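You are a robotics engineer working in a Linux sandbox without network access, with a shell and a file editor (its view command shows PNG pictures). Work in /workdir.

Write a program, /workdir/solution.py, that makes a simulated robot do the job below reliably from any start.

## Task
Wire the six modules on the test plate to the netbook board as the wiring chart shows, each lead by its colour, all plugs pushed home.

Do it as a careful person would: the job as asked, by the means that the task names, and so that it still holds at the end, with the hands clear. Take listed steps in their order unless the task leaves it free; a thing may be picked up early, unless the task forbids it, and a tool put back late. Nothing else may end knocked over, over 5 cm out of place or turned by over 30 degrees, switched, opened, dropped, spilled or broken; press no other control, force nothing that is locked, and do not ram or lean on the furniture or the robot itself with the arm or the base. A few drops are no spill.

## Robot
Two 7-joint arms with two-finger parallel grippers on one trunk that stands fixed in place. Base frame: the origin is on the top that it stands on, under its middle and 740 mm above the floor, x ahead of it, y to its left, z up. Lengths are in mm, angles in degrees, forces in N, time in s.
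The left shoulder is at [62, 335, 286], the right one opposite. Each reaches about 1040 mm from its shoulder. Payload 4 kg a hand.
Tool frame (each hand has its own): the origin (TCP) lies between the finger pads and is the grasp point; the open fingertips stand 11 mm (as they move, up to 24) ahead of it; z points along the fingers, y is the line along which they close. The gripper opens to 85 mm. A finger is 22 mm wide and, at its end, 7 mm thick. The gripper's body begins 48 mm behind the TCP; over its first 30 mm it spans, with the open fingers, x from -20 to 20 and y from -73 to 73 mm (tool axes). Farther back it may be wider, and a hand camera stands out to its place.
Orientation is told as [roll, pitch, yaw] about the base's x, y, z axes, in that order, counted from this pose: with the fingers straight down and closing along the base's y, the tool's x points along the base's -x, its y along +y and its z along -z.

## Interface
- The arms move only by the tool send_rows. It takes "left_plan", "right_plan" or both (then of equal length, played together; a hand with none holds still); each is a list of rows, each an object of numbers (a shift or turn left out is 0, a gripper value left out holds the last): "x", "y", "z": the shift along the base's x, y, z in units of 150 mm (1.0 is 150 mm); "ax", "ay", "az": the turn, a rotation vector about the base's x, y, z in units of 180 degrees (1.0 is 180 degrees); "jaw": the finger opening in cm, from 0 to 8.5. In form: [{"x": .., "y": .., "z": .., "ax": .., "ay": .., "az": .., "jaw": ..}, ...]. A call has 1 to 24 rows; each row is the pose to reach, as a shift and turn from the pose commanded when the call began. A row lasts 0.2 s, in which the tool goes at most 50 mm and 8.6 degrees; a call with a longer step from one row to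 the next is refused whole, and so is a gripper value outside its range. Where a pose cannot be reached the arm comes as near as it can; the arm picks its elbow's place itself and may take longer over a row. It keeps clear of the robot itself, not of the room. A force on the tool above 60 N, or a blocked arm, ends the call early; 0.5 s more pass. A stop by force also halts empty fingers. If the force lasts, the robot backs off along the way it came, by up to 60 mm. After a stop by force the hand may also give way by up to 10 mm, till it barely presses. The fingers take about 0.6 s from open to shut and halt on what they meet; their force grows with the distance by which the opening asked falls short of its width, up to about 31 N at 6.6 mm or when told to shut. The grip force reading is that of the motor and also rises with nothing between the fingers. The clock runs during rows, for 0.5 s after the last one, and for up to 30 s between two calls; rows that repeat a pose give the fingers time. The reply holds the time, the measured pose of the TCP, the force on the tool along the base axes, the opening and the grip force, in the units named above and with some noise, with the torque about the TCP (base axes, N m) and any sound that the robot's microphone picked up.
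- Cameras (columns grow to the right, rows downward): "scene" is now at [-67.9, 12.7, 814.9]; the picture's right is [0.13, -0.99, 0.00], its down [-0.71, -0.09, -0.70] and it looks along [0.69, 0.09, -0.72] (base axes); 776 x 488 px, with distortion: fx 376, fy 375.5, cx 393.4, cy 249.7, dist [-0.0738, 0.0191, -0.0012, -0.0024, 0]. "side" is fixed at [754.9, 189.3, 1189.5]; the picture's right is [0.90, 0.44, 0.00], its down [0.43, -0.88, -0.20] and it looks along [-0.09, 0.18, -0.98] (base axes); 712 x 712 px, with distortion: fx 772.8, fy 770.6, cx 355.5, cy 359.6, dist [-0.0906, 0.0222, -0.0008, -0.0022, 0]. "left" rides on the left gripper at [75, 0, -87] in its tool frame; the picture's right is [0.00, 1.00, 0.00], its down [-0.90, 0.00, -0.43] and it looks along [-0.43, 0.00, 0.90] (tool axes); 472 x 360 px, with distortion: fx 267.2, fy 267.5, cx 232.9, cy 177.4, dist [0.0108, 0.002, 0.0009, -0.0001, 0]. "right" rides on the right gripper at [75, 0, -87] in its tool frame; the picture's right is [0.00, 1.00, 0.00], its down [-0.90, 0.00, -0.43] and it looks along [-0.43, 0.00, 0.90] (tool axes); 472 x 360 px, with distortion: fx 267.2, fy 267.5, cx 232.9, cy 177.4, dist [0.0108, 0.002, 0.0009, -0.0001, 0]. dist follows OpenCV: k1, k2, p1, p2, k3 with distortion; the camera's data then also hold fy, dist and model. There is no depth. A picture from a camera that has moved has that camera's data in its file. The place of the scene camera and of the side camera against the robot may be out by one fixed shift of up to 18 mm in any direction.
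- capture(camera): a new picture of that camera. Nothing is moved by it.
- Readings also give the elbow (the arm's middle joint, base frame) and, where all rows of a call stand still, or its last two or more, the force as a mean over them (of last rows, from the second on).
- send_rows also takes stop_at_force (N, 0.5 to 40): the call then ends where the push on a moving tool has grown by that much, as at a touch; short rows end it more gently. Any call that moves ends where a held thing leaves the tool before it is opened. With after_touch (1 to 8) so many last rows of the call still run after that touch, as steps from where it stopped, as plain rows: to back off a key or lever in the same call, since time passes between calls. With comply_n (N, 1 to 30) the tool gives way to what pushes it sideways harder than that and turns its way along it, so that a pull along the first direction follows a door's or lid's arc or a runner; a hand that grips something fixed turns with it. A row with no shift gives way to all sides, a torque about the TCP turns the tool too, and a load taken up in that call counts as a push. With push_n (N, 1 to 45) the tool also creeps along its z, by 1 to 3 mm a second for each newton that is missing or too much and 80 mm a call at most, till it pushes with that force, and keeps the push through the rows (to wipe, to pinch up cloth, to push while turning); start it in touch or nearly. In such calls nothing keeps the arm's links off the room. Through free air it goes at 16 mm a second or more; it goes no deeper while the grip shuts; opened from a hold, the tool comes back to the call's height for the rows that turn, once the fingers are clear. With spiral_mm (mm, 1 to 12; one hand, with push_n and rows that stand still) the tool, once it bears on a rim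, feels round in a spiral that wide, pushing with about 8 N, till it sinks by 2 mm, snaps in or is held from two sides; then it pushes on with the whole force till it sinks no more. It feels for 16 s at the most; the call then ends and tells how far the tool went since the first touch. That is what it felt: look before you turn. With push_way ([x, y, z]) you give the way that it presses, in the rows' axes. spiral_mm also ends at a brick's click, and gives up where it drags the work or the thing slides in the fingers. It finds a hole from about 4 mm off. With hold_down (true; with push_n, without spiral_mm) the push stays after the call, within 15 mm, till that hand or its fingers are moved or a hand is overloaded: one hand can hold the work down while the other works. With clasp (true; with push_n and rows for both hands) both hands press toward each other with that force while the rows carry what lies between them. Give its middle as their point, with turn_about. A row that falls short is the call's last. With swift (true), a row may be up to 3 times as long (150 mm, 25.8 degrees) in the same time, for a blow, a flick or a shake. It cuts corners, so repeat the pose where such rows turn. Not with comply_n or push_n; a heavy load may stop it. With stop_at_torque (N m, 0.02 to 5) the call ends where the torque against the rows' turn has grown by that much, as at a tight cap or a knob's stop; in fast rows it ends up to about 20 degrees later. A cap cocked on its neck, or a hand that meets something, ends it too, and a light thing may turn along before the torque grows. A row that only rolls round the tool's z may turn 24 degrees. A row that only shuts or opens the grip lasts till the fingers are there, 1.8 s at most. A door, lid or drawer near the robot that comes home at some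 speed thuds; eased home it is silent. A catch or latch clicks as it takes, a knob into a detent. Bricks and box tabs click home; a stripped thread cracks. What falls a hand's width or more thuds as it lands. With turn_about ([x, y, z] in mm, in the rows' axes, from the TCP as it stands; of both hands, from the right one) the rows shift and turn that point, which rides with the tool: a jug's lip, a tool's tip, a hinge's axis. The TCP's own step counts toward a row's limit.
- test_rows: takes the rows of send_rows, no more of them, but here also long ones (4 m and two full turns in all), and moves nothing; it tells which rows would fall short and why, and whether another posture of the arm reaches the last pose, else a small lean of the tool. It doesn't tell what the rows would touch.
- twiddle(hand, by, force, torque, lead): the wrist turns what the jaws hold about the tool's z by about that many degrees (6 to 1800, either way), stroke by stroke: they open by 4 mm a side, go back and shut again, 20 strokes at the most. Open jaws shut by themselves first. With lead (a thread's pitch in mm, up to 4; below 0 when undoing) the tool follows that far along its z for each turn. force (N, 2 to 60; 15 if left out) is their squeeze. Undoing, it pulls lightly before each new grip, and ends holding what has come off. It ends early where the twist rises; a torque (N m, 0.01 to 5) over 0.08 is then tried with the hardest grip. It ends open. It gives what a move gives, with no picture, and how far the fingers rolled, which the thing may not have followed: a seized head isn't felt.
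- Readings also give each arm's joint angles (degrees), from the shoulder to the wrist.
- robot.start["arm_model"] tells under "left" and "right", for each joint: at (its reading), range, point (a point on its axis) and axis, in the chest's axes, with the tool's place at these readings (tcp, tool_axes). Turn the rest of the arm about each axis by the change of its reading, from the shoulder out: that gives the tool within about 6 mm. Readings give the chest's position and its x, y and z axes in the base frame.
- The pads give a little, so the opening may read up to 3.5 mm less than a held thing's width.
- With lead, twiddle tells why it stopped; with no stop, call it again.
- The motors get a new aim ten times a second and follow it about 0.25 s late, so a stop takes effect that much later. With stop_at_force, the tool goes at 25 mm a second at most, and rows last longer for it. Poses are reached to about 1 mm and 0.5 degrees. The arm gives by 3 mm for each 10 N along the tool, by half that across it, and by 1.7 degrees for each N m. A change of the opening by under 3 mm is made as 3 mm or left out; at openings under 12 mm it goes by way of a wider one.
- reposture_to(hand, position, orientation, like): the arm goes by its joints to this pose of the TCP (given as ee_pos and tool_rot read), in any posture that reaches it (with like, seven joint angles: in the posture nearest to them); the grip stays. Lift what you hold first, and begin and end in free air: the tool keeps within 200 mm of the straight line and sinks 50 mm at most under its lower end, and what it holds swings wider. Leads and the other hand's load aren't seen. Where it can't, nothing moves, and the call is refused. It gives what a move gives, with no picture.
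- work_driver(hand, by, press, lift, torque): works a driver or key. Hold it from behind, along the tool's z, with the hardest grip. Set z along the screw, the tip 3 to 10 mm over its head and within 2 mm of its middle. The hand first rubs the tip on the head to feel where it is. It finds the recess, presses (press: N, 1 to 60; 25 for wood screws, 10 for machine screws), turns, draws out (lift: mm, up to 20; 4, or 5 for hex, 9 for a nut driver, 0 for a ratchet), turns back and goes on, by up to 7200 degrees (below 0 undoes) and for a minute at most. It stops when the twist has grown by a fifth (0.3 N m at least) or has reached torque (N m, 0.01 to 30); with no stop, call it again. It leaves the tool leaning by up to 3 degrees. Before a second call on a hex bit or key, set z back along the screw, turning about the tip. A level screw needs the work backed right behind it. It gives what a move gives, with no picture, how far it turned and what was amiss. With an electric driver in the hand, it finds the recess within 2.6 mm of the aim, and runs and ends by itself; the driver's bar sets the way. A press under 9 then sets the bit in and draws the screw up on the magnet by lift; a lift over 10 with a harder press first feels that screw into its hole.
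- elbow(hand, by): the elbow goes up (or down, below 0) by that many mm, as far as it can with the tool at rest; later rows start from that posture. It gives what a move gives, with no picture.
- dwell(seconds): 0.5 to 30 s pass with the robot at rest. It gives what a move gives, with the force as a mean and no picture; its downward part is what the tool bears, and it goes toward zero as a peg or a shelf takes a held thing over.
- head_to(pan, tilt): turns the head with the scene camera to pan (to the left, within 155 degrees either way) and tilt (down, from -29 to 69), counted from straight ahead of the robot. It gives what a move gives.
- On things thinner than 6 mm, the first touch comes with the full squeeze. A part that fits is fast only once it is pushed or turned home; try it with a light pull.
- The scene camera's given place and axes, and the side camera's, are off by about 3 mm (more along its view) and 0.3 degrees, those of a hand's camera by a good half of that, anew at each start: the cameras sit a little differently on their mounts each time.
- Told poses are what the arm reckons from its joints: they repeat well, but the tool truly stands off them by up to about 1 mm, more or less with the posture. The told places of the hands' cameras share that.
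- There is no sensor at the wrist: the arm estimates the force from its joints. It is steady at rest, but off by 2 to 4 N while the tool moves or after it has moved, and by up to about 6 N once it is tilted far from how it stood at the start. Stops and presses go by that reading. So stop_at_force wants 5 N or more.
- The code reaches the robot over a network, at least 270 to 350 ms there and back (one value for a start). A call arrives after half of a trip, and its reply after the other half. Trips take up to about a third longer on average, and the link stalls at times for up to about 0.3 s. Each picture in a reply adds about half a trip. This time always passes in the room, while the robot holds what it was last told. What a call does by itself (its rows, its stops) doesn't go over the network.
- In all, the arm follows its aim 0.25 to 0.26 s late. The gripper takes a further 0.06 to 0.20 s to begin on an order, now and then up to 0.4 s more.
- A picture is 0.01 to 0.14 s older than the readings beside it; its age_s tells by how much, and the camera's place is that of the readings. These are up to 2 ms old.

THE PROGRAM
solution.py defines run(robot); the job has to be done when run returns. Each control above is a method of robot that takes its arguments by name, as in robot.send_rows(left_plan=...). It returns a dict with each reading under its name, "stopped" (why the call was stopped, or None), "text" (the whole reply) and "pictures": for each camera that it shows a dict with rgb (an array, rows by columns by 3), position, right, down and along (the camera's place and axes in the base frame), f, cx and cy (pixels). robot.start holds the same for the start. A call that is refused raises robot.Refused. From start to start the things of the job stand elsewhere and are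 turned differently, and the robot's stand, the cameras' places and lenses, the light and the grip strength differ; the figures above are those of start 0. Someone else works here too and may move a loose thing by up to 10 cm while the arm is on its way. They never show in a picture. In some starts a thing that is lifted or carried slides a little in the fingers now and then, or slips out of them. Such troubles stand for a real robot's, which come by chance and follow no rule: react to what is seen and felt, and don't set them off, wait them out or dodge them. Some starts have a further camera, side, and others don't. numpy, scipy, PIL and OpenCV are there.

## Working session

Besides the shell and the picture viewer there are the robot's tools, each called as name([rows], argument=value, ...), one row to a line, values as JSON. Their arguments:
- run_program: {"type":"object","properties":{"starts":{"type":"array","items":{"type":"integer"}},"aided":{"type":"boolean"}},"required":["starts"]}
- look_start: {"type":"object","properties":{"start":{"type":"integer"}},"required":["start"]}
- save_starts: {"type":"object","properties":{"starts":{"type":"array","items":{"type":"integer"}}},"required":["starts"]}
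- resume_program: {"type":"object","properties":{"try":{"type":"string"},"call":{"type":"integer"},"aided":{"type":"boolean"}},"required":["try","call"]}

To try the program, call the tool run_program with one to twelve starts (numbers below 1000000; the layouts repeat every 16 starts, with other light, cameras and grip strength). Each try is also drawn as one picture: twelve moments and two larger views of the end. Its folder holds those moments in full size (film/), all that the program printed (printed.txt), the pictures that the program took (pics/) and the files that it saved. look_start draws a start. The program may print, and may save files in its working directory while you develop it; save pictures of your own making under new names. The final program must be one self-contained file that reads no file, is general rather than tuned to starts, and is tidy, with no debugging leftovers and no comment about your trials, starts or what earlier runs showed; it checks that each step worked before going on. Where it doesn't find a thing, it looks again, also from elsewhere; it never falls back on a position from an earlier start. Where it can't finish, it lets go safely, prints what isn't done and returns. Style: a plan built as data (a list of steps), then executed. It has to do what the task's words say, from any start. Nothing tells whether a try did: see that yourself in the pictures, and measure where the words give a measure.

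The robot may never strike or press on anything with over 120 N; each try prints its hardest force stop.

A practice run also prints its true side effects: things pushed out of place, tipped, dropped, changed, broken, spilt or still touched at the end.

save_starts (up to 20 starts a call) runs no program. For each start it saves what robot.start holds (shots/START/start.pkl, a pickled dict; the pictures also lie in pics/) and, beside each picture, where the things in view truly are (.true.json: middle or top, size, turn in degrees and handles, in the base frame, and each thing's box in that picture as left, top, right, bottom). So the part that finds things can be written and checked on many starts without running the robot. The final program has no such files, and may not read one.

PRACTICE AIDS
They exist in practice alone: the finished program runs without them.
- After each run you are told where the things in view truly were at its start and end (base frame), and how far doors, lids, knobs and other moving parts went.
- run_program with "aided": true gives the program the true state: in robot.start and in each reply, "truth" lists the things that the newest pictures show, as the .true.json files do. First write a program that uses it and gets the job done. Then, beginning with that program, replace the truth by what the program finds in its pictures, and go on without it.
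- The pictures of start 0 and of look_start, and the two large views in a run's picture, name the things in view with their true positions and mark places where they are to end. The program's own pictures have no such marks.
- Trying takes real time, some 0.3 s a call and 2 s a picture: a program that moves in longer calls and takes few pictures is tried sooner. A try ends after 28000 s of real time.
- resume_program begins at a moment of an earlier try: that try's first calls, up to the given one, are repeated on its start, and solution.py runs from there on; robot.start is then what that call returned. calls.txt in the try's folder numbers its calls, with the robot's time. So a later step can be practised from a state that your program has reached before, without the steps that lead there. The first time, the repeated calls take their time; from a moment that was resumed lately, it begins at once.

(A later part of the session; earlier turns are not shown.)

run_program(starts=[561,565,567,570,574,575,577,581,586,590,591,607])

```text
start 561: the program ran to its end; ended at 1298 s after 568 calls; force stops 0; side effects: none; picture: runs/048_start561/film.png
truly, at the start (base frame, mm): white lead middle [830.0, 602.0, 2.0]; white plug middle [899.0, 490.0, 5.0], turned 32.0 degrees; white plug middle [760.0, 714.0, 5.0], turned 32.0 degrees; green lead middle [368.0, 246.0, 2.0]; green plug middle [470.0, 159.0, 6.0], turned 50.0 degrees; green plug middle [265.0, 332.0, 6.0], turned 50.0 degrees; blue lead middle [774.0, 559.0, 2.0]; blue plug middle [868.0, 467.0, 5.0], turned 46.0 degrees; blue plug middle [680.0, 650.0, 5.0], turned 46.0 degrees; yellow lead middle [489.0, 249.0, 2.0]; yellow plug middle [578.0, 152.0, 6.0], turned 43.0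 degrees; yellow plug middle [399.0, 346.0, 6.0], turned 43.0 degrees; orange lead middle [406.0, 256.0, 2.0]; orange plug middle [505.0, 169.0, 5.0], turned 49.0 degrees; orange plug middle [306.0, 342.0, 5.0], turned 49.0 degrees; red lead middle [730.0, 660.0, 2.0]
truly, at the end (base frame, mm): white lead middle [580.0, 374.0, 74.0]; white plug middle [647.0, 416.0, 38.0], turned -136.0 degrees; white plug middle [503.0, 374.0, 38.0], turned 46.0 degrees; green lead middle [604.0, 340.0, 65.0]; green plug middle [643.0, 330.0, 36.0], turned 15.0 degrees; green plug middle [554.0, 323.0, 35.0], turned 1.0 degrees; blue lead middle [597.0, 304.0, 56.0]; blue plug middle [603.0, 371.0, 38.0], turned 45.0 degrees; blue plug middle [605.0, 272.0, 38.0], turned 45.0 degrees; yellow lead middle [593.0, 446.0, 64.0]; yellow plug middle [644.0, 515.0, 39.0], turned -91.0 degrees; yellow plug middle [561.0, 413.0, 38.0], turned -75.0 degrees; orange lead middle [703.0, 408.0, 52.0]; orange plug middle [688.0, 376.0, 38.0], turned -135.0 degrees; orange plug middle [695.0, 465.0, 38.0], turned 44.0 degrees; red lead middle [671.0, 434.0, 69.0]
END 12

start 565: the program ran to its end; ended at 1308 s after 567 calls; force stops 0; side effects: none; picture: runs/048_start565/film.png
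truly, at the start (base frame, mm): white lead middle [836.0, 573.0, 2.0]; white plug middle [929.0, 479.0, 5.0], turned 45.0 degrees; white plug middle [743.0, 666.0, 5.0], turned 45.0 degrees; green lead middle [340.0, 259.0, 2.0]; green plug middle [447.0, 178.0, 6.0], turned 53.0 degrees; green plug middle [233.0, 339.0, 6.0], turned 53.0 degrees; blue lead middle [748.0, 598.0, 2.0]; blue plug middle [826.0, 492.0, 5.0], turned 37.0 degrees; blue plug middle [669.0, 703.0, 5.0], turned 37.0 degrees; yellow lead middle [468.0, 255.0, 2.0]; yellow plug middle [562.0, 162.0, 6.0], turned 45.0 degrees; yellow plug middle [374.0, 347.0, 6.0], turned 45.0 degrees; orange lead middle [431.0, 217.0, 2.0]; orange plug middle [529.0, 129.0, 5.0], turned 48.0 degrees; orange plug middle [333.0, 305.0, 5.0], turned 48.0 degrees; red lead middle [785.0, 656.0, 2.0]
truly, at the end (base frame, mm): white lead middle [582.0, 377.0, 85.0]; white plug middle [647.0, 417.0, 38.0], turned -136.0 degrees; white plug middle [503.0, 374.0, 38.0], turned 45.0 degrees; green lead middle [601.0, 313.0, 57.0]; green plug middle [554.0, 323.0, 35.0], turned -45.0 degrees; green plug middle [643.0, 330.0, 36.0], turned -14.0 degrees; blue lead middle [604.0, 310.0, 57.0]; blue plug middle [602.0, 371.0, 38.0], turned 45.0 degrees; blue plug middle [604.0, 272.0, 39.0], turned 45.0 degrees; yellow lead middle [594.0, 446.0, 63.0]; yellow plug middle [561.0, 412.0, 37.0], turned 105.0 degrees; yellow plug middle [644.0, 515.0, 38.0], turned 75.0 degrees; orange lead middle [712.0, 409.0, 59.0]; orange plug middle [688.0, 376.0, 38.0], turned -135.0 degrees; orange plug middle [695.0, 464.0, 38.0], turned 44.0 degrees; red lead middle [675.0, 441.0, 76.0]
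END 12

start 567: the program ran to its end; ended at 1276 s after 541 calls; force stops 0; side effects: none; picture: runs/048_start567/film.png
truly, at the start (base frame, mm): white lead middle [853.0, 573.0, 2.0]; white plug middle [968.0, 509.0, 5.0], turned 61.0 degrees; white plug middle [738.0, 637.0, 5.0], turned 61.0 degrees; green lead middle [348.0, 227.0, 2.0]; green plug middle [427.0, 118.0, 6.0], turned 36.0 degrees; green plug middle [269.0, 335.0, 6.0], turned 36.0 degrees; blue lead middle [758.0, 577.0, 2.0]; blue plug middle [839.0, 473.0, 5.0], turned 38.0 degrees; blue plug middle [677.0, 680.0, 5.0], turned 38.0 degrees; yellow lead middle [497.0, 234.0, 2.0]; yellow plug middle [586.0, 137.0, 6.0], turned 43.0 degrees; yellow plug middle [408.0, 331.0, 6.0], turned 43.0 degrees; orange lead middle [423.0, 257.0, 2.0]; orange plug middle [509.0, 157.0, 5.0], turned 41.0 degrees; orange plug middle [337.0, 356.0, 5.0], turned 41.0 degrees; red lead middle [813.0, 672.0, 2.0]
truly, at the end (base frame, mm): white lead middle [581.0, 375.0, 77.0]; white plug middle [647.0, 417.0, 38.0], turned -136.0 degrees; white plug middle [503.0, 374.0, 38.0], turned 45.0 degrees; green lead middle [586.0, 303.0, 76.0]; green plug middle [643.0, 330.0, 35.0], turned 15.0 degrees; green plug middle [554.0, 323.0, 35.0], turned -30.0 degrees; blue lead middle [595.0, 305.0, 59.0]; blue plug middle [605.0, 272.0, 38.0], turned -135.0 degrees; blue plug middle [602.0, 371.0, 38.0], turned -134.0 degrees; yellow lead middle [602.0, 448.0, 80.0]; yellow plug middle [644.0, 516.0, 37.0], turned -105.0 degrees; yellow plug middle [561.0, 413.0, 38.0], turned -76.0 degrees; orange lead middle [706.0, 407.0, 56.0]; orange plug middle [688.0, 375.0, 38.0], turned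 -135.0 degrees; orange plug middle [695.0, 465.0, 38.0], turned 45.0 degrees; red lead middle [678.0, 440.0, 74.0]
END 12

start 570: the program ran to its end; ended at 1683 s after 712 calls; force stops 0; side effects: none; picture: runs/048_start570/film.png
truly, at the start (base frame, mm): white lead middle [827.0, 568.0, 2.0]; white plug middle [918.0, 473.0, 5.0], turned 44.0 degrees; white plug middle [735.0, 662.0, 5.0], turned 44.0 degrees; green lead middle [333.0, 262.0, 2.0]; green plug middle [429.0, 168.0, 6.0], turned 46.0 degrees; green plug middle [237.0, 355.0, 6.0], turned 46.0 degrees; blue lead middle [772.0, 565.0, 2.0]; blue plug middle [865.0, 472.0, 5.0], turned 45.0 degrees; blue plug middle [679.0, 657.0, 5.0], turned 45.0 degrees; yellow lead middle [467.0, 261.0, 2.0]; yellow plug middle [569.0, 177.0, 6.0], turned 51.0 degrees; yellow plug middle [365.0, 345.0, 6.0], turned 51.0 degrees; orange lead middle [443.0, 232.0, 2.0]; orange plug middle [540.0, 144.0, 5.0], turned 48.0 degrees; orange plug middle [345.0, 319.0, 5.0], turned 48.0 degrees; red lead middle [753.0, 674.0, 2.0]
truly, at the end (base frame, mm): white lead middle [579.0, 395.0, 68.0]; white plug middle [647.0, 417.0, 38.0], turned -136.0 degrees; white plug middle [503.0, 374.0, 38.0], turned 45.0 degrees; green lead middle [601.0, 319.0, 56.0]; green plug middle [554.0, 323.0, 36.0], turned -179.0 degrees; green plug middle [643.0, 331.0, 35.0], turned -165.0 degrees; blue lead middle [609.0, 305.0, 55.0]; blue plug middle [602.0, 371.0, 38.0], turned -136.0 degrees; blue plug middle [605.0, 272.0, 38.0], turned 45.0 degrees; yellow lead middle [601.0, 448.0, 78.0]; yellow plug middle [561.0, 412.0, 37.0], turned 106.0 degrees; yellow plug middle [644.0, 516.0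, 37.0], turned 76.0 degrees; orange lead middle [710.0, 409.0, 57.0]; orange plug middle [688.0, 376.0, 38.0], turned -135.0 degrees; orange plug middle [695.0, 464.0, 39.0], turned 45.0 degrees; red lead middle [678.0, 444.0, 78.0]
END 12 483:the plug does not go home | 1020:the hand has no room

start 574: the program ran to its end; ended at 1290 s after 561 calls; force stops 0; side effects: none; picture: runs/048_start574/film.png
truly, at the start (base frame, mm): white lead middle [812.0, 572.0, 2.0]; white plug middle [908.0, 482.0, 5.0], turned 47.0 degrees; white plug middle [715.0, 662.0, 5.0], turned 47.0 degrees; green lead middle [405.0, 165.0, 2.0]; green plug middle [508.0, 79.0, 6.0], turned 50.0 degrees; green plug middle [302.0, 251.0, 6.0], turned 50.0 degrees; blue lead middle [690.0, 640.0, 2.0]; blue plug middle [795.0, 560.0, 5.0], turned 53.0 degrees; blue plug middle [585.0, 720.0, 5.0], turned 53.0 degrees; yellow lead middle [471.0, 253.0, 2.0]; yellow plug middle [569.0, 166.0, 6.0], turned 49.0 degrees; yellow plug middle [372.0, 340.0, 6.0], turned 48.0 degrees; orange lead middle [454.0, 196.0, 2.0]; orange plug middle [539.0, 96.0, 5.0], turned 41.0 degrees; orange plug middle [368.0, 296.0, 5.0], turned 41.0 degrees; red lead middle [797.0, 663.0, 2.0]
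truly, at the end (base frame, mm): white lead middle [577.0, 394.0, 85.0]; white plug middle [647.0, 416.0, 38.0], turned -135.0 degrees; white plug middle [503.0, 374.0, 38.0], turned 46.0 degrees; green lead middle [595.0, 308.0, 66.0]; green plug middle [643.0, 330.0, 36.0], turned 15.0 degrees; green plug middle [554.0, 323.0, 35.0], turned -15.0 degrees; blue lead middle [596.0, 308.0, 58.0]; blue plug middle [602.0, 372.0, 38.0], turned 45.0 degrees; blue plug middle [605.0, 272.0, 38.0], turned 45.0 degrees; yellow lead middle [601.0, 448.0, 79.0]; yellow plug middle [561.0, 412.0, 38.0], turned 105.0 degrees; yellow plug middle [644.0, 515.0, 39.0], turned 75.0 degrees; orange lead middle [710.0, 409.0, 56.0]; orange plug middle [688.0, 375.0, 38.0], turned -135.0 degrees; orange plug middle [695.0, 465.0, 38.0], turned 44.0 degrees; red lead middle [678.0, 442.0, 77.0]
END 12

start 575: the program ran to its end; ended at 1429 s after 600 calls; force stops 0; side effects: none; picture: runs/048_start575/film.png
truly, at the start (base frame, mm): white lead middle [800.0, 583.0, 2.0]; white plug middle [884.0, 482.0, 5.0], turned 37.0 degrees; white plug middle [721.0, 687.0, 5.0], turned 32.0 degrees; green lead middle [387.0, 228.0, 2.0]; green plug middle [482.0, 134.0, 6.0], turned 42.0 degrees; green plug middle [289.0, 319.0, 6.0], turned 44.0 degrees; blue lead middle [737.0, 544.0, 2.0]; blue plug middle [840.0, 462.0, 5.0], turned 52.0 degrees; blue plug middle [633.0, 625.0, 5.0], turned 52.0 degrees; yellow lead middle [447.0, 280.0, 2.0]; yellow plug middle [527.0, 176.0, 6.0], turned 38.0 degrees; yellow plug middle [366.0, 383.0, 6.0], turned 38.0 degrees; orange lead middle [429.0, 182.0, 4.0]; orange plug middle [509.0, 78.0, 5.0], turned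 39.0 degrees; orange plug middle [350.0, 287.0, 5.0], turned 37.0 degrees; red lead middle [801.0, 636.0, 3.0]
truly, at the end (base frame, mm): white lead middle [581.0, 385.0, 93.0]; white plug middle [647.0, 416.0, 38.0], turned -135.0 degrees; white plug middle [503.0, 374.0, 38.0], turned 46.0 degrees; green lead middle [594.0, 307.0, 68.0]; green plug middle [643.0, 330.0, 36.0], turned 15.0 degrees; green plug middle [554.0, 323.0, 36.0], turned 0.0 degrees; blue lead middle [609.0, 335.0, 79.0]; blue plug middle [605.0, 272.0, 38.0], turned 44.0 degrees; blue plug middle [602.0, 372.0, 39.0], turned -135.0 degrees; yellow lead middle [601.0, 448.0, 78.0]; yellow plug middle [561.0, 412.0, 38.0], turned 105.0 degrees; yellow plug middle [644.0, 516.0, 37.0], turned 75.0 degrees; orange lead middle [686.0, 422.0, 51.0]; orange plug middle [695.0, 465.0, 38.0], turned -135.0 degrees; orange plug middle [688.0, 375.0, 38.0], turned 45.0 degrees; red lead middle [672.0, 436.0, 65.0]
END 12

start 577: the program ran to its end; ended at 1285 s after 540 calls; force stops 0; side effects: none; picture: runs/048_start577/film.png
truly, at the start (base frame, mm): white lead middle [830.0, 602.0, 2.0]; white plug middle [899.0, 490.0, 5.0], turned 32.0 degrees; white plug middle [760.0, 714.0, 5.0], turned 32.0 degrees; green lead middle [368.0, 246.0, 2.0]; green plug middle [470.0, 159.0, 6.0], turned 50.0 degrees; green plug middle [265.0, 332.0, 6.0], turned 50.0 degrees; blue lead middle [774.0, 559.0, 2.0]; blue plug middle [868.0, 467.0, 5.0], turned 46.0 degrees; blue plug middle [680.0, 650.0, 5.0], turned 46.0 degrees; yellow lead middle [489.0, 249.0, 2.0]; yellow plug middle [578.0, 152.0, 6.0], turned 43.0 degrees; yellow plug middle [399.0, 346.0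, 6.0], turned 43.0 degrees; orange lead middle [406.0, 256.0, 2.0]; orange plug middle [505.0, 169.0, 5.0], turned 49.0 degrees; orange plug middle [306.0, 342.0, 5.0], turned 49.0 degrees; red lead middle [730.0, 660.0, 2.0]
truly, at the end (base frame, mm): white lead middle [581.0, 375.0, 83.0]; white plug middle [647.0, 417.0, 38.0], turned -135.0 degrees; white plug middle [502.0, 373.0, 39.0], turned 45.0 degrees; green lead middle [605.0, 337.0, 61.0]; green plug middle [643.0, 330.0, 35.0], turned 15.0 degrees; green plug middle [554.0, 323.0, 35.0], turned 0.0 degrees; blue lead middle [596.0, 304.0, 56.0]; blue plug middle [602.0, 371.0, 38.0], turned 46.0 degrees; blue plug middle [604.0, 272.0, 39.0], turned 45.0 degrees; yellow lead middle [596.0, 447.0, 77.0]; yellow plug middle [644.0, 515.0, 38.0], turned -92.0 degrees; yellow plug middle [561.0, 413.0, 37.0], turned -75.0 degrees; orange lead middle [712.0, 410.0, 58.0]; orange plug middle [688.0, 375.0, 38.0], turned -135.0 degrees; orange plug middle [695.0, 464.0, 38.0], turned 45.0 degrees; red lead middle [671.0, 435.0, 69.0]
END 12

start 581: the program ran to its end; ended at 1222 s after 538 calls; force stops 0; side effects: none; picture: runs/048_start581/film.png
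truly, at the start (base frame, mm): white lead middle [836.0, 573.0, 2.0]; white plug middle [929.0, 479.0, 5.0], turned 45.0 degrees; white plug middle [743.0, 666.0, 5.0], turned 45.0 degrees; green lead middle [340.0, 259.0, 2.0]; green plug middle [447.0, 178.0, 6.0], turned 53.0 degrees; green plug middle [233.0, 339.0, 6.0], turned 53.0 degrees; blue lead middle [748.0, 598.0, 2.0]; blue plug middle [826.0, 492.0, 5.0], turned 37.0 degrees; blue plug middle [669.0, 703.0, 5.0], turned 37.0 degrees; yellow lead middle [468.0, 255.0, 2.0]; yellow plug middle [562.0, 162.0, 6.0], turned 45.0 degrees; yellow plug middle [374.0, 347.0, 6.0], turned 45.0 degrees; orange lead middle [431.0, 217.0, 2.0]; orange plug middle [529.0, 129.0, 5.0], turned 48.0 degrees; orange plug middle [333.0, 305.0, 5.0], turned 48.0 degrees; red lead middle [785.0, 656.0, 2.0]
truly, at the end (base frame, mm): white lead middle [581.0, 379.0, 86.0]; white plug middle [647.0, 417.0, 38.0], turned -135.0 degrees; white plug middle [503.0, 374.0, 38.0], turned 45.0 degrees; green lead middle [601.0, 313.0, 55.0]; green plug middle [554.0, 323.0, 35.0], turned -45.0 degrees; green plug middle [643.0, 330.0, 35.0], turned -15.0 degrees; blue lead middle [594.0, 307.0, 60.0]; blue plug middle [602.0, 371.0, 38.0], turned 46.0 degrees; blue plug middle [605.0, 272.0, 38.0], turned 45.0 degrees; yellow lead middle [602.0, 447.0, 79.0]; yellow plug middle [561.0, 412.0, 37.0], turned 106.0 degrees; yellow plug middle [644.0, 516.0, 37.0], turned 75.0 degrees; orange lead middle [702.0, 403.0, 55.0]; orange plug middle [688.0, 376.0, 38.0], turned -135.0 degrees; orange plug middle [695.0, 464.0, 38.0], turned 45.0 degrees; red lead middle [677.0, 442.0, 77.0]
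END 12

start 586: the program ran to its end; ended at 1426 s after 630 calls; force stops 0; side effects: none; picture: runs/048_start586/film.png
truly, at the start (base frame, mm): white lead middle [827.0, 568.0, 2.0]; white plug middle [918.0, 473.0, 5.0], turned 44.0 degrees; white plug middle [735.0, 662.0, 5.0], turned 44.0 degrees; green lead middle [333.0, 262.0, 2.0]; green plug middle [429.0, 168.0, 6.0], turned 46.0 degrees; green plug middle [237.0, 355.0, 6.0], turned 46.0 degrees; blue lead middle [772.0, 565.0, 2.0]; blue plug middle [865.0, 472.0, 5.0], turned 45.0 degrees; blue plug middle [679.0, 657.0, 5.0], turned 45.0 degrees; yellow lead middle [467.0, 261.0, 2.0]; yellow plug middle [569.0, 177.0, 6.0], turned 51.0 degrees; yellow plug middle [365.0, 345.0, 6.0], turned 51.0 degrees; orange lead middle [443.0, 232.0, 2.0]; orange plug middle [540.0, 144.0, 5.0], turned 48.0 degrees; orange plug middle [345.0, 319.0, 5.0], turned 48.0 degrees; red lead middle [753.0, 674.0, 2.0]
truly, at the end (base frame, mm): white lead middle [580.0, 374.0, 73.0]; white plug middle [647.0, 417.0, 38.0], turned -136.0 degrees; white plug middle [503.0, 374.0, 38.0], turned 46.0 degrees; green lead middle [602.0, 318.0, 56.0]; green plug middle [554.0, 323.0, 36.0], turned -180.0 degrees; green plug middle [643.0, 330.0, 35.0], turned -165.0 degrees; blue lead middle [595.0, 304.0, 57.0]; blue plug middle [602.0, 371.0, 38.0], turned 45.0 degrees; blue plug middle [604.0, 272.0, 38.0], turned 45.0 degrees; yellow lead middle [595.0, 446.0, 64.0]; yellow plug middle [561.0, 412.0, 37.0], turned 105.0 degrees; yellow plug middle [644.0, 515.0, 37.0], turned 75.0 degrees; orange lead middle [708.0, 408.0, 55.0]; orange plug middle [688.0, 376.0, 38.0], turned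 -135.0 degrees; orange plug middle [695.0, 464.0, 38.0], turned 44.0 degrees; red lead middle [676.0, 440.0, 76.0]
END 12 724:the hand has no room

start 590: the program ran to its end; ended at 1314 s after 565 calls; force stops 0; side effects: none; picture: runs/048_start590/film.png
truly, at the start (base frame, mm): white lead middle [812.0, 572.0, 2.0]; white plug middle [908.0, 482.0, 5.0], turned 47.0 degrees; white plug middle [715.0, 662.0, 5.0], turned 47.0 degrees; green lead middle [405.0, 165.0, 2.0]; green plug middle [508.0, 79.0, 6.0], turned 50.0 degrees; green plug middle [302.0, 251.0, 6.0], turned 50.0 degrees; blue lead middle [690.0, 640.0, 2.0]; blue plug middle [795.0, 560.0, 5.0], turned 53.0 degrees; blue plug middle [585.0, 720.0, 5.0], turned 53.0 degrees; yellow lead middle [471.0, 253.0, 2.0]; yellow plug middle [569.0, 166.0, 6.0], turned 49.0 degrees; yellow plug middle [372.0, 340.0, 6.0], turned 48.0 degrees; orange lead middle [454.0, 196.0, 2.0]; orange plug middle [539.0, 96.0, 5.0], turned 41.0 degrees; orange plug middle [368.0, 296.0, 5.0], turned 41.0 degrees; red lead middle [797.0, 663.0, 2.0]
truly, at the end (base frame, mm): white lead middle [585.0, 380.0, 81.0]; white plug middle [647.0, 416.0, 38.0], turned -135.0 degrees; white plug middle [503.0, 374.0, 38.0], turned 46.0 degrees; green lead middle [595.0, 309.0, 65.0]; green plug middle [643.0, 331.0, 35.0], turned 15.0 degrees; green plug middle [554.0, 323.0, 35.0], turned -15.0 degrees; blue lead middle [596.0, 305.0, 57.0]; blue plug middle [604.0, 272.0, 38.0], turned -135.0 degrees; blue plug middle [602.0, 371.0, 38.0], turned -134.0 degrees; yellow lead middle [594.0, 445.0, 63.0]; yellow plug middle [561.0, 412.0, 37.0], turned 105.0 degrees; yellow plug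 middle [644.0, 515.0, 38.0], turned 74.0 degrees; orange lead middle [708.0, 407.0, 55.0]; orange plug middle [688.0, 376.0, 38.0], turned -135.0 degrees; orange plug middle [695.0, 465.0, 38.0], turned 45.0 degrees; red lead middle [678.0, 442.0, 77.0]
END 12

start 591: the program ran to its end; ended at 1249 s after 546 calls; force stops 0; side effects: none; picture: runs/048_start591/film.png
truly, at the start (base frame, mm): white lead middle [800.0, 583.0, 2.0]; white plug middle [884.0, 482.0, 5.0], turned 37.0 degrees; white plug middle [721.0, 687.0, 5.0], turned 32.0 degrees; green lead middle [387.0, 228.0, 2.0]; green plug middle [482.0, 134.0, 6.0], turned 42.0 degrees; green plug middle [289.0, 319.0, 6.0], turned 44.0 degrees; blue lead middle [737.0, 544.0, 2.0]; blue plug middle [840.0, 462.0, 5.0], turned 52.0 degrees; blue plug middle [633.0, 625.0, 5.0], turned 52.0 degrees; yellow lead middle [447.0, 280.0, 2.0]; yellow plug middle [527.0, 176.0, 6.0], turned 38.0 degrees; yellow plug middle [366.0, 383.0, 6.0], turned 38.0 degrees; orange lead middle [429.0, 182.0, 4.0]; orange plug middle [509.0, 78.0, 5.0], turned 39.0 degrees; orange plug middle [350.0, 287.0, 5.0], turned 37.0 degrees; red lead middle [801.0, 636.0, 3.0]
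truly, at the end (base frame, mm): white lead middle [582.0, 374.0, 77.0]; white plug middle [647.0, 417.0, 38.0], turned -136.0 degrees; white plug middle [503.0, 374.0, 38.0], turned 45.0 degrees; green lead middle [605.0, 337.0, 58.0]; green plug middle [643.0, 330.0, 36.0], turned 15.0 degrees; green plug middle [554.0, 323.0, 35.0], turned 15.0 degrees; blue lead middle [594.0, 303.0, 57.0]; blue plug middle [605.0, 272.0, 38.0], turned -135.0 degrees; blue plug middle [602.0, 371.0, 38.0], turned -134.0 degrees; yellow lead middle [595.0, 445.0, 63.0]; yellow plug middle [561.0, 412.0, 37.0], turned 105.0 degrees; yellow plug middle [644.0, 515.0, 38.0], turned 74.0 degrees; orange lead middle [709.0, 413.0, 56.0]; orange plug middle [695.0, 464.0, 38.0], turned -135.0 degrees; orange plug middle [688.0, 376.0, 38.0], turned 45.0 degrees; red lead middle [670.0, 433.0, 69.0]
END 12

start 607: the program ran to its end; ended at 1275 s after 560 calls; force stops 0; side effects: none; picture: runs/048_start607/film.png
truly, at the start (base frame, mm): white lead middle [800.0, 583.0, 2.0]; white plug middle [884.0, 482.0, 5.0], turned 37.0 degrees; white plug middle [721.0, 687.0, 5.0], turned 32.0 degrees; green lead middle [387.0, 228.0, 2.0]; green plug middle [482.0, 134.0, 6.0], turned 42.0 degrees; green plug middle [289.0, 319.0, 6.0], turned 44.0 degrees; blue lead middle [737.0, 544.0, 2.0]; blue plug middle [840.0, 462.0, 5.0], turned 52.0 degrees; blue plug middle [633.0, 625.0, 5.0], turned 52.0 degrees; yellow lead middle [447.0, 280.0, 2.0]; yellow plug middle [527.0, 176.0, 6.0], turned 38.0 degrees; yellow plug middle [366.0, 383.0, 6.0], turned 38.0 degrees; orange lead middle [429.0, 182.0, 4.0]; orange plug middle [509.0, 78.0, 5.0], turned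 39.0 degrees; orange plug middle [350.0, 287.0, 5.0], turned 37.0 degrees; red lead middle [801.0, 636.0, 3.0]
truly, at the end (base frame, mm): white lead middle [581.0, 373.0, 76.0]; white plug middle [647.0, 416.0, 38.0], turned -136.0 degrees; white plug middle [503.0, 374.0, 38.0], turned 45.0 degrees; green lead middle [606.0, 335.0, 57.0]; green plug middle [643.0, 330.0, 35.0], turned 15.0 degrees; green plug middle [554.0, 323.0, 35.0], turned 15.0 degrees; blue lead middle [595.0, 303.0, 59.0]; blue plug middle [605.0, 272.0, 38.0], turned -135.0 degrees; blue plug middle [602.0, 371.0, 38.0], turned -135.0 degrees; yellow lead middle [595.0, 446.0, 63.0]; yellow plug middle [561.0, 412.0, 38.0], turned 105.0 degrees; yellow plug middle [644.0, 515.0, 37.0], turned 74.0 degrees; orange lead middle [708.0, 407.0, 54.0]; orange plug middle [695.0, 464.0, 38.0], turned -136.0 degrees; orange plug middle [688.0, 376.0, 38.0], turned 45.0 degrees; red lead middle [673.0, 437.0, 73.0]
END 12
```

```bash
cd /workdir; awk '/== wire/{c++} c>=2 && c<=2' runs/048_start570/log.txt | cut -c1-170 | head -60; echo; grep -c LAX runs/048_start*/log.txt; for r in runs/048_start*; do echo $r $(grep -c '   push' $r/log.txt) $(grep -c caught $r/log.txt); done
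```

```text
== wire the white lead 301.4
   fit 2 white [ 262.2 -149.7    5.6] [-92.6  -7.7   0. ] 0.088
   fit 2 white [ 262.  -149.5    7.7] [-92.6 -12.7  46.9] 0.098
   grip at [ 262. -150.    4.] h 117 slant 32 jaw 43 t 332.9
   carry to [128. -96. 221.] 270
   insert Entry(socket='D', heading=270) t 377.0 gap 17.3
   push -4.1 [-1.  1. 15.] [32.3 -2.1] False False
   push -4.1 [-2.  2. 15.] [33.3 -2.5] False False
   push -4.2 [-2.  1. 16.] [33.2 -3.2] False False
   push -4.2 [ 0.  1. 18.] [33.2 -4.5] False False
   push -4.2 [-0.  1. 14.] [33.1 -6.3] False False
   push -2.5 [-0. -0. 18.] [31.1  2.2] False False
   push -2.8 [-1.  2. 17.] [34.2 -8. ] False False
   aside Pose(place=array([ 243.31773379, -140.        ,   25.2465914 ]), heading=180, lean=-58)
   carry to [  -7. -140.  300.] 180
Trying to wire the white lead: the plug does not go home
TROUBLE 483.3 insert < h < seat_first < first_end < wire < carry_out [ 243. -140.   75.] 180 -58 gap 26.7
   fit 2 white [ 262.9 -140.3    7.4] [ 6.7  4.8 -3.2] 0.086
   fit 2 white [ 261.  -140.7    9.5] [ 5.2 33.4 76.1] 0.339
   grip at [ 263. -140.    4.] h 187 slant 32 jaw 31 t 509.6
   carry to [128. -96. 221.] 270
   insert Entry(socket='D', heading=270) t 559.4 gap 16.7
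   push 9.2 [-0. -1. 12.] [31.2 -0.8] True True
   fit 2 white [  94.4 -140.2   13.1] [-17.8  -5.3  51.4] 0.099
   fit 2 white [  93.4 -143.4   13.2] [-20.   -2.7  89.3] 0.079
   grip at [  93. -143.   11.] h 160 slant 44 jaw 23 t 599.7
   insert Entry(socket='CAMERA', heading=0) t 676.9 gap 8.9
   push 8.8 [ 2. -1. 10.] [-101.3   72.5] True True

runs/048_start561/log.txt:0
runs/048_start565/log.txt:1
runs/048_start567/log.txt:0
runs/048_start570/log.txt:2
runs/048_start574/log.txt:1
runs/048_start575/log.txt:0
runs/048_start577/log.txt:0
runs/048_start581/log.txt:1
runs/048_start586/log.txt:1
runs/048_start590/log.txt:1
runs/048_start591/log.txt:0
runs/048_start607/log.txt:0
runs/048_start561 12 0
runs/048_start565 12 0
runs/048_start567 12 0
runs/048_start570 22 0
runs/048_start574 18 0
runs/048_start575 23 0
runs/048_start577 12 0
runs/048_start581 12 0
runs/048_start586 14 1
runs/048_start590 17 0
runs/048_start591 12 0
runs/048_start607 12 0
```

View /workdir/runs/048_start575/film.png

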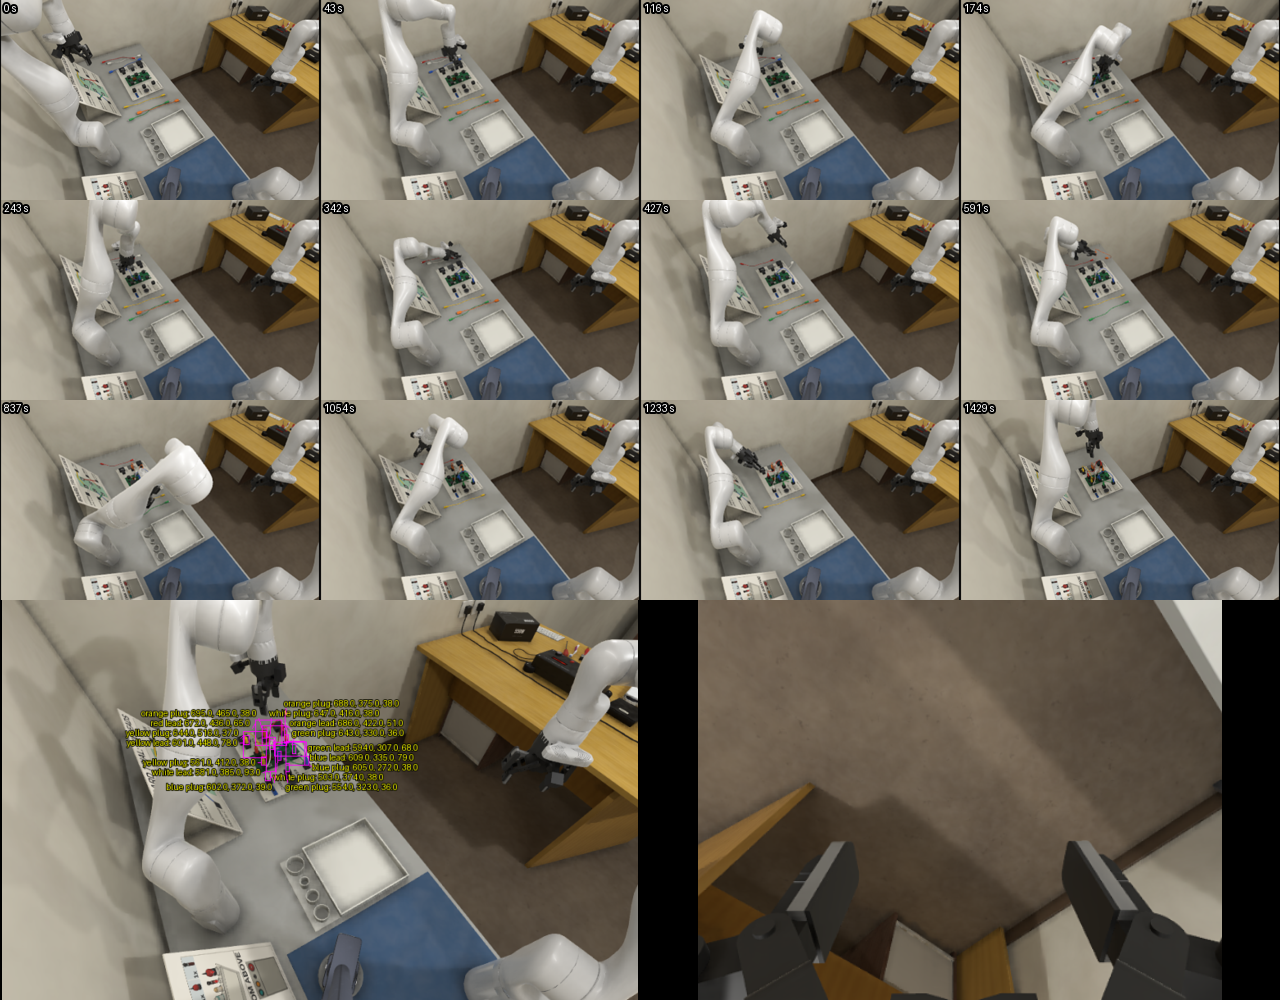

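```bash
cd /workdir; cat src/b_see.py
```

```text
# ---------------------------------------------------------------- seeing

class View:
    """A white-balanced picture with its camera's pose in a given frame."""

    def __init__(self, picture, frame, mount=np.zeros(6), on_hand=True):
        self.picture, self.on_hand = picture, on_hand
        rgb = picture["rgb"].astype(np.float32) + 2
        burnt = np.clip((rgb - 247) / 7, 0, 1)
        lit = rgb[burnt.max(-1) == 0][::5]
        lit = lit[lit.sum(1) >= np.median(lit.sum(1))]
        rgb /= np.median(lit / lit.mean(1, keepdims=True), 0)
        rgb += burnt * (rgb.max(-1, keepdims=True) - rgb)
        rgb[..., 0] += 0.3 * burnt[..., 0] * (rgb[..., 0] - rgb[..., 2])       # burnt-out orange would pass for yellow
        self.rgb = rgb
        self.focal = np.array([picture["f"], picture.get("fy", picture["f"])])
        self.centre = np.array([picture["cx"], picture["cy"]])
        self.dist = np.array(picture.get("dist", np.zeros(5)), float)
        self.settle(frame, mount)

    def settle(self, frame, mount):
        """Sets the camera's pose; mount is its shift and turn against the told pose."""
        told = np.array([self.picture[key] for key in ("right", "down", "along")], float).T
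        told = Rotation.from_matrix(told).as_matrix()
        self.place, self.axes = frame.inside(
            self.picture["position"] + told @ mount[:3],
            told @ Rotation.from_rotvec(mount[3:], degrees=True).as_matrix())

    def rays(self, points):
        local = (np.asarray(points, float) - self.place) @ self.axes
        return local[..., :2] / np.maximum(local[..., 2:], 1)

    def project(self, points):
        x, y = np.moveaxis(np.clip(self.rays(points), -1.5, 1.5), -1, 0)
        k1, k2, p1, p2, k3 = self.dist
        r2 = x * x + y * y
        radial = 1 + r2 * (k1 + r2 * (k2 + r2 * k3))
        bent = [x * radial + 2 * p1 * x * y + p2 * (r2 + 2 * x * x),
                y * radial + 2 * p2 * x * y + p1 * (r2 + 2 * y * y)]
        return np.stack(bent, -1) * self.focal + self.centre

    def shows(self, points):
        """Which points lie in the picture and clear of the open fingers."""
        pixels, rays = self.project(points), self.rays(points)
        shown = ((pixels > 2) & (pixels < np.array(self.rgb.shape[1::-1]) - 3)).all(-1)
        if self.on_hand:
            shown &= (rays[..., 1] < 0.12) | ((abs(rays[..., 0]) < 0.3) & (rays[..., 1] < 0.6))
        return shown

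    def sample(self, points):
        pixels = self.project(points).astype(np.float32)
        return cv2.remap(self.rgb, pixels[..., 0], pixels[..., 1], cv2.INTER_LINEAR,
                         borderMode=cv2.BORDER_REPLICATE)


def level_grid(middle, half, step, height):
    """Points of a level patch; rows run along y and columns along x."""
    xs, ys = (m + np.arange(-round(h / step), round(h / step) + 1) * step
              for m, h in zip(middle, np.broadcast_to(half, 2)))
    x, y = np.meshgrid(xs, ys)
    return np.stack([x, y, np.full(x.shape, float(height))], -1)


def hue_share(rgb, colour):
    """How far each pixel is of a lead's hue, from 0 to 1."""
    hue, saturation, _ = np.moveaxis(cv2.cvtColor(np.maximum(rgb, 1), cv2.COLOR_RGB2HSV), -1, 0)
    tolerance, full = (22, 0.45) if colour in ("green", "blue") else (12, 0.6)
    near = np.clip((tolerance - abs(wrap(hue - HUES[colour]))) / 4 + 0.5, 0, 1)
    return (near * np.clip((saturation - 0.08) / (full - 0.08), 0, 1)).astype(np.float32)


def greyness(rgb):
    return np.clip((rgb.min(-1) / np.maximum(rgb.max(-1), 1) - 0.8) / 0.1, 0, 1)


def colour_share(rgb, colour, faintest=0.14):
    """How much of each pixel of a patch at 1 mm a pixel is a lead; white is what outshines the grey round it."""
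    light = cv2.GaussianBlur(rgb.mean(-1), (0, 0), 0.7)
    levels = np.clip(light, 20, 255).astype(np.uint8)
    brightest = cv2.dilate(cv2.medianBlur(levels, 49), np.ones((49, 49)))
    ground = cv2.medianBlur(np.where(levels < 0.55 * brightest, brightest, levels), 49)
    if colour == "white":
        strength, least = cv2.dilate(np.maximum(light / ground - 1.02, 0) * greyness(rgb), disc(3)), faintest
    else:
        strength, least = np.ptp(rgb, axis=-1) / ground * np.minimum(3 * hue_share(rgb, colour), 1), 0.35
    strongest = cv2.dilate(cv2.blur(strength, (3, 3)), np.ones((17, 17)))
    return np.minimum(strength / np.maximum(0.85 * strongest, least), 1).astype(np.float32)


def find_board(view, middle, half):
    """The plate's frame in the view's, roughly, from the green board and the copper block on it."""
    def outline(heading):
        x, y, _ = np.moveaxis(abs(level_grid((0, 0), 136, 4, 0) @ turn("z", heading)), -1, 0)
        inner = (x < 48) & (y < 83)
        border = (x < 75) & (y < 110) & ~inner
        return (inner / inner.sum() - border / border.sum()).astype(np.float32)

    grid = level_grid(middle, half, 4, 14)
    rgb, shown = view.sample(grid), view.shows(grid)
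    green = hue_share(rgb, "green") * shown * (rgb.mean(-1) < 0.75 * np.median(rgb.mean(-1)[shown]))
    scores = ((cv2.filter2D(green.astype(np.float32), -1, outline(heading)), heading) for heading in range(0, 180, 3))
    score, heading = max(scores, key=lambda pair: pair[0].max())
    if score.max() < 0.2:
        raise Trouble("the board is not seen")
    place = grid.reshape(-1, 3)[score.argmax()] * [1, 1, 0]
    copper = [hue_share(view.sample(level_grid(place + 30 * way(heading + side), 12, 2, 20)), "orange").mean()
              for side in (90, -90)]
    return place, turn("z", heading + (180 if copper[1] > copper[0] else 0))


def find_rim(view, name, place, slack):
    """Where the bright rim of a socket's mouth is on the level of place, or None."""
    step, kind = 0.25, SOCKETS[name].kind
    x, y, _ = np.moveaxis(level_grid((0, 0), 9, step, 0), -1, 0)
    if kind == "flat":
        off = np.maximum(abs(x) - 6.9, abs(y) - 3.1)
    else:
        off = np.hypot(x, y) - (3.6 if kind == "barrel" else 2.6)
    grid = level_grid(place, 9 + slack, step, place[2])
    if not view.shows(grid[::8, ::8]).all():
        return None
    match = cv2.matchTemplate(view.sample(grid).mean(-1), np.exp(-off ** 2 / 0.7).astype(np.float32),
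                              cv2.TM_CCOEFF_NORMED)
    _, best, _, (col, row) = cv2.minMaxLoc(match)
    if best < 0.55 or min(col, row) == 0 or max(col, row) == len(match) - 1:
        return None
    peak = [index + 0.5 * (a - c) / (a - 2 * b + c) - len(match) // 2
            for index, (a, b, c) in ((col, match[row, col - 1:col + 2]), (row, match[row - 1:row + 2, col]))]
    return place + np.append(peak, 0) * step


def is_bare(view, name):
    """Whether a socket shows the dark top behind its mouth, which a plug would hide; None if the view cannot tell."""
    x, y, z = view.place - mouth(name)
    strip = level_grid(mouth(name)[:2] - 7 * np.array([x / 2 / np.hypot(x, y), np.sign(y)]), (3, 1.5), 0.5, SOCKET_TOP)
    if abs(y) < 0.25 * z or np.hypot(x, y) > 0.9 * z or not view.shows(strip).all():
        return None
    top, plate = view.sample(strip), np.median(view.sample(level_grid((0, 0), (150, 100), 5, PLATE_TOP)).mean(-1))
    return np.median(top.mean(-1)) < 0.72 * plate and np.median(np.ptp(top, axis=-1) / (top.mean(-1) + 15)) < 0.14


def register(views, frame):
    """Fits the plate's frame and the hand camera's mount to the sockets seen in the views."""
    def unpack(x):
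        return frame.moved(x[:3], Rotation.from_rotvec(x[3:6], degrees=True).as_matrix()), x[6:]

    def misfit(x):
        for view in views:
            view.settle(*unpack(x))
        errors = [view.project(mouth(name)) - pixel for view, name, pixel in seen]
        return np.concatenate(errors + [x[3:5] * 3, x[6:9] * 0.1, x[9:]])

    x = np.zeros(12)
    for slack in (9, 4, 2):
        seen = [(view, name, view.project(rim)) for view in views for name in SOCKETS
                for rim in [find_rim(view, name, mouth(name), slack)] if rim is not None]
        if len(seen) < 4 * len(views):
            raise Trouble("the sockets are not seen")
        x = least_squares(misfit, x, loss="cauchy", f_scale=slack / 4).x
        error = np.median(abs(misfit(x)[:2 * len(seen)]))
    if error > 0.6:
        raise Trouble("the sockets do not fit the plate")
    return unpack(x)


def chart_points(chart, across, up):
    """Points on the chart, which is given by the middle of its lower edge and its heading."""
    x, y, heading = chart
    slope = way(heading + 90) * np.cos(np.radians(CHART_LEAN)) + UP * np.sin(np.radians(CHART_LEAN))
    return np.array([x, y, 0]) + np.multiply.outer(across, way(heading)) + np.multiply.outer(up, slope)


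def read_chart(view):
    """Where the chart stands and the wiring that it shows: {colour: (module, board socket)}."""
    drawn = np.array([socket[:2] for socket in SOCKETS.values()]) * CHART_SCALE + [0, CHART_MIDDLE]

    def around(radius):
        ring = np.array([way(angle)[:2] for angle in range(0, 360, 10)])
        return drawn[:, None] + radius * ring / abs(ring).max(1, keepdims=True)

    def darkness(chart, blur):
        inner, outer = (chart_points(chart, *np.moveaxis(around(r), -1, 0)) for r in (10, 17 + 4 * blur))
        inner, outer = (view.project(points).astype(np.float32) for points in (inner, outer))
        inner, outer = (cv2.remap(light[blur], p[..., 0], p[..., 1], cv2.INTER_LINEAR,
                                  borderMode=cv2.BORDER_REPLICATE).mean(1) for p in (inner, outer))
        return (outer - inner) / (outer + inner)

    light = {blur: cv2.GaussianBlur(view.rgb.max(-1), (0, 0), blur) for blur in (1, 4)}
    guesses = product(range(-180, 181, 12), range(150, 381, 12), range(-24, 25, 8))
    chart = np.array(max(guesses, key=lambda guess: darkness(guess, 4).mean()), float)
    for blur, step in ((4, 5), (4, 3), (1, 2), (1, 1), (1, 0.5)):
        guesses = chart + np.array(list(product(range(-2, 3), repeat=3))) * [step, step, step / 2]
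        chart = max(guesses, key=lambda guess: darkness(guess, blur).mean())
    if np.sort(darkness(chart, 1))[1] < 0.25:
        raise Trouble("the chart is not seen")

    rings = np.stack([view.sample(chart_points(chart, *np.moveaxis(around(r), -1, 0))) for r in (17, 20)])
    paper = np.median(rings.max(-1), axis=(0, 2))[:, None]
    shares = {colour: np.min([hue_share(ring, colour) for ring in rings], 0) for colour in HUES}
    shares["green"] *= (rings.max(-1) < 0.9 * paper).all(0)
    shares["white"] = np.min(np.clip(rings.min(-1) / paper - 0.9, 0, 0.2) * 5 * greyness(rings), 0)
    score = {(name, colour): np.sort(share[index])[-2:].mean()
             for colour, share in shares.items() for index, name in enumerate(SOCKETS)}
    modules, board = (max(permutations(group), key=lambda order: sum(map(score.get, zip(order, COLOURS))))
                      for group in (MODULES, BOARD))
    if any(SOCKETS[a].kind != SOCKETS[b].kind for a, b in zip(modules, board)):
        raise Trouble("the chart is not legible")
    return chart, dict(zip(COLOURS, zip(modules, board)))


def disc(diameter):
    return cv2.getStructuringElement(cv2.MORPH_ELLIPSE, (diameter, diameter))


def anywhere(points):
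    return np.ones(points.shape[:-1], bool)


def spot_plugs(views, colour, kind, middle, half, heights, allowed):
    """The plugs of a colour that the views agree on, roughly, the clearest first."""
    def mean_share(place, heading, along, across):
        points = place + np.array([(x, y, 0) for x in along for y in across]) @ turn("z", heading).T
        cells = (points - grid[0, 0]).astype(np.float32)[None]
        return cv2.remap(share, cells[..., 0], cells[..., 1], cv2.INTER_LINEAR).mean()

    found = []
    for height in heights:
        grid = level_grid(middle, half, 1, height)
        shown = np.array([view.shows(grid) for view in views])
        shares = np.array([colour_share(view.sample(grid), colour) for view in views])
        share = (np.where(shown, shares, 1).min(0) * shown.any(0) * allowed(grid)).astype(np.float32)
        thick = cv2.morphologyEx((share > 0.5).astype(np.uint8), cv2.MORPH_CLOSE, disc(3 if colour == "white" else 5))
        count, labels, stats, _ = cv2.connectedComponentsWithStats(cv2.morphologyEx(thick, cv2.MORPH_OPEN, disc(9)))
        for label in range(1, count):
            if not 110 < stats[label, cv2.CC_STAT_AREA] < 900:
                continue
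            points = grid[labels == label]
            place = points.mean(0)
            spread, axes = np.linalg.eigh(np.cov(points[:, :2].T))
            width, length = np.sqrt(12 * spread)
            cable = {heading: max(mean_share(place, heading, range(-28, -15), [y]) for y in range(-4, 5))
                     - mean_share(place, heading, range(24, 31), range(-2, 3))
                     for heading in (bearing(axes[:, 1]), bearing(-axes[:, 1]))}
            heading = max(cable, key=cable.get)
            on_edge = kind == "flat" and width < 13.5
            wanted = SHAPES[kind].thick if on_edge else SHAPES[kind].wide
            score = cable[heading] - abs(length - BODY - 2) / 20 - abs(width - wanted - 1) / 10
            if score > 0.1:
                found.append((score, Plug(place, heading, 0, 90 * on_edge)))
    plugs = []
    for _, plug in sorted(found, key=lambda pair: -pair[0]):
        if all(norm((plug.middle - other.middle)[:2]) > 20 for other in plugs):
            plugs.append(plug)
    return plugs


def plug_parts(kind, roll):
    """The corners of a plug's body, upper face, strain relief and tip, in the plug's own axes."""
    wide, thick, tip, bevel = SHAPES[kind]
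    section = [(a * (wide / 2 - bevel * k), b * (thick / 2 - bevel * (1 - k)))
               for a, b, k in product((-1, 1), (-1, 1), (0, 1))]
    body = np.array([(end * BODY / 2, y, z) for end in (-1, 1) for y, z in section])
    face = body[np.argsort(body @ turn("x", 90 * round(roll / 90))[2])[-4:]]
    rim = np.array([way(angle)[:2] for angle in range(0, 360, 45)])
    relief = [(x, *(radius * point)) for x, radius in ((-BODY / 2, 3.2), (-BODY / 2 - RELIEF, 2.2)) for point in rim]
    metal = rim * (2.3 if kind == "barrel" else 1.6)
    if kind == "flat":
        metal = list(product((-6, 6), (-2.2, 2.2)))
    return body, face, np.array(relief), np.array([(BODY / 2 + x, *point) for x in (0, tip) for point in metal])


def outside_of(corners, pixels):
    """How far pixels lie outside the convex outline of some corners; negative inside."""
    hull = corners[cv2.convexHull(corners.astype(np.float32), returnPoints=False)[:, 0]]
    normals = (np.roll(hull, -1, 0) - hull) @ np.array([[0, -1], [1, 0]])
    normals /= np.maximum(norm(normals), 1e-6)[:, None]
    return (pixels @ normals.T - (hull * normals).sum(1)).max(1)


def fit_plug(views, colour, kind, guess, firmness=(0, 0.02, 0.02)):
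    """Fits a shaded model of a plug to the views; firmness holds its height, pitch and roll to the guess.

    Returns the plug and the share of the pictures' contrast that the model leaves unexplained."""
    parts = plug_parts(kind, guess.roll)

    def distances(view, x, pixels):
        plug = Plug(x[:3], *x[3:])
        corners = view.project(plug.middle + np.vstack(parts) @ plug.axes.T)
        return [outside_of(part, pixels) for part in np.split(corners, np.cumsum([len(p) for p in parts[:-1]]))]

    def evidence(view, x, band):
        reach = int(30 * view.focal[0] / norm(view.place - x[:3]))
        cols, rows = (np.arange(max(int(m) - reach, 0), min(int(m) + reach, size))
                      for m, size in zip(view.project(x[:3]), view.rgb.shape[1::-1]))
        if min(len(cols), len(rows)) < reach:
            raise Trouble("the plug is at the edge of the picture")
        rgb = view.rgb[np.ix_(rows, cols)]
        pixels = np.stack(np.meshgrid(cols, rows), -1).reshape(-1, 2)
        light = rgb.mean(-1, keepdims=True)
        strange = light[..., 0] < 0.35 * np.median(light)
        if colour != "white":
            strange &= hue_share(rgb, colour) < 0.5
        for other in set(HUES) - {colour}:
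            strange |= cv2.dilate(hue_share(rgb, other), np.ones((3, 3))) > 0.4
        usable = (distances(view, x, pixels)[0] < band) & ~strange.ravel()
        if usable.sum() < 100:
            raise Trouble("the plug is hidden")
        values = (rgb - 0.7 * light * (colour != "white")).reshape(-1, 3)[usable]
        return pixels[usable], values / values.std(0).max()

    def misfit(x):
        errors = []
        for view, (pixels, values) in zip(views, shown):
            offs = distances(view, x, pixels)
            body, face, relief, tip = (0.5 - 0.5 * np.tanh(off / soft) for off in offs)
            layers = [np.exp(-np.maximum(offs[0], 0) / 4), relief, tip, np.ones(len(pixels))]
            layers = np.array([body, face] + [layer * (1 - body) for layer in layers]).T
            shades = np.linalg.solve(layers.T @ layers + 1e-3 * np.eye(6), layers.T @ values)
            errors.append((layers @ shades - values).ravel())
        return np.concatenate(errors + [(x - start)[[2, 4, 5]] * firmness * 10])

    x = start = np.array([*guess.middle, guess.heading, guess.pitch, guess.roll], float)
    for band, soft in ((8, 2.5), (6, 1.5), (5, 1.2)):
        shown = [evidence(view, x, band) for view in views]
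        for _ in range(6):
            errors = misfit(x)
            slopes = np.array([misfit(x + 0.2 * unit) - errors for unit in np.eye(6)]).T / 0.2
            weights = 1 / (1 + (errors / 0.6) ** 2)
            weights[-3:] = 1
            normal = slopes.T @ (slopes * weights[:, None]) + 0.02 * np.eye(6)
            x = x - np.clip(1.3 * np.linalg.solve(normal, slopes.T @ (errors * weights)), -3, 3)
    return Plug(x[:3], *x[3:]), (misfit(x)[:-3] ** 2).sum() / sum(v.var(0).sum() * len(v) for _, v in shown)


def is_plug(view, colour, kind, guess):
    """Whether what a view shows at a place is shaped like a plug."""
    with suppress(Trouble):
        return fit_plug([view], colour, kind, guess, (0.3, 0.05, 0.05))[1] < MISFIT_MOST
    return False
```

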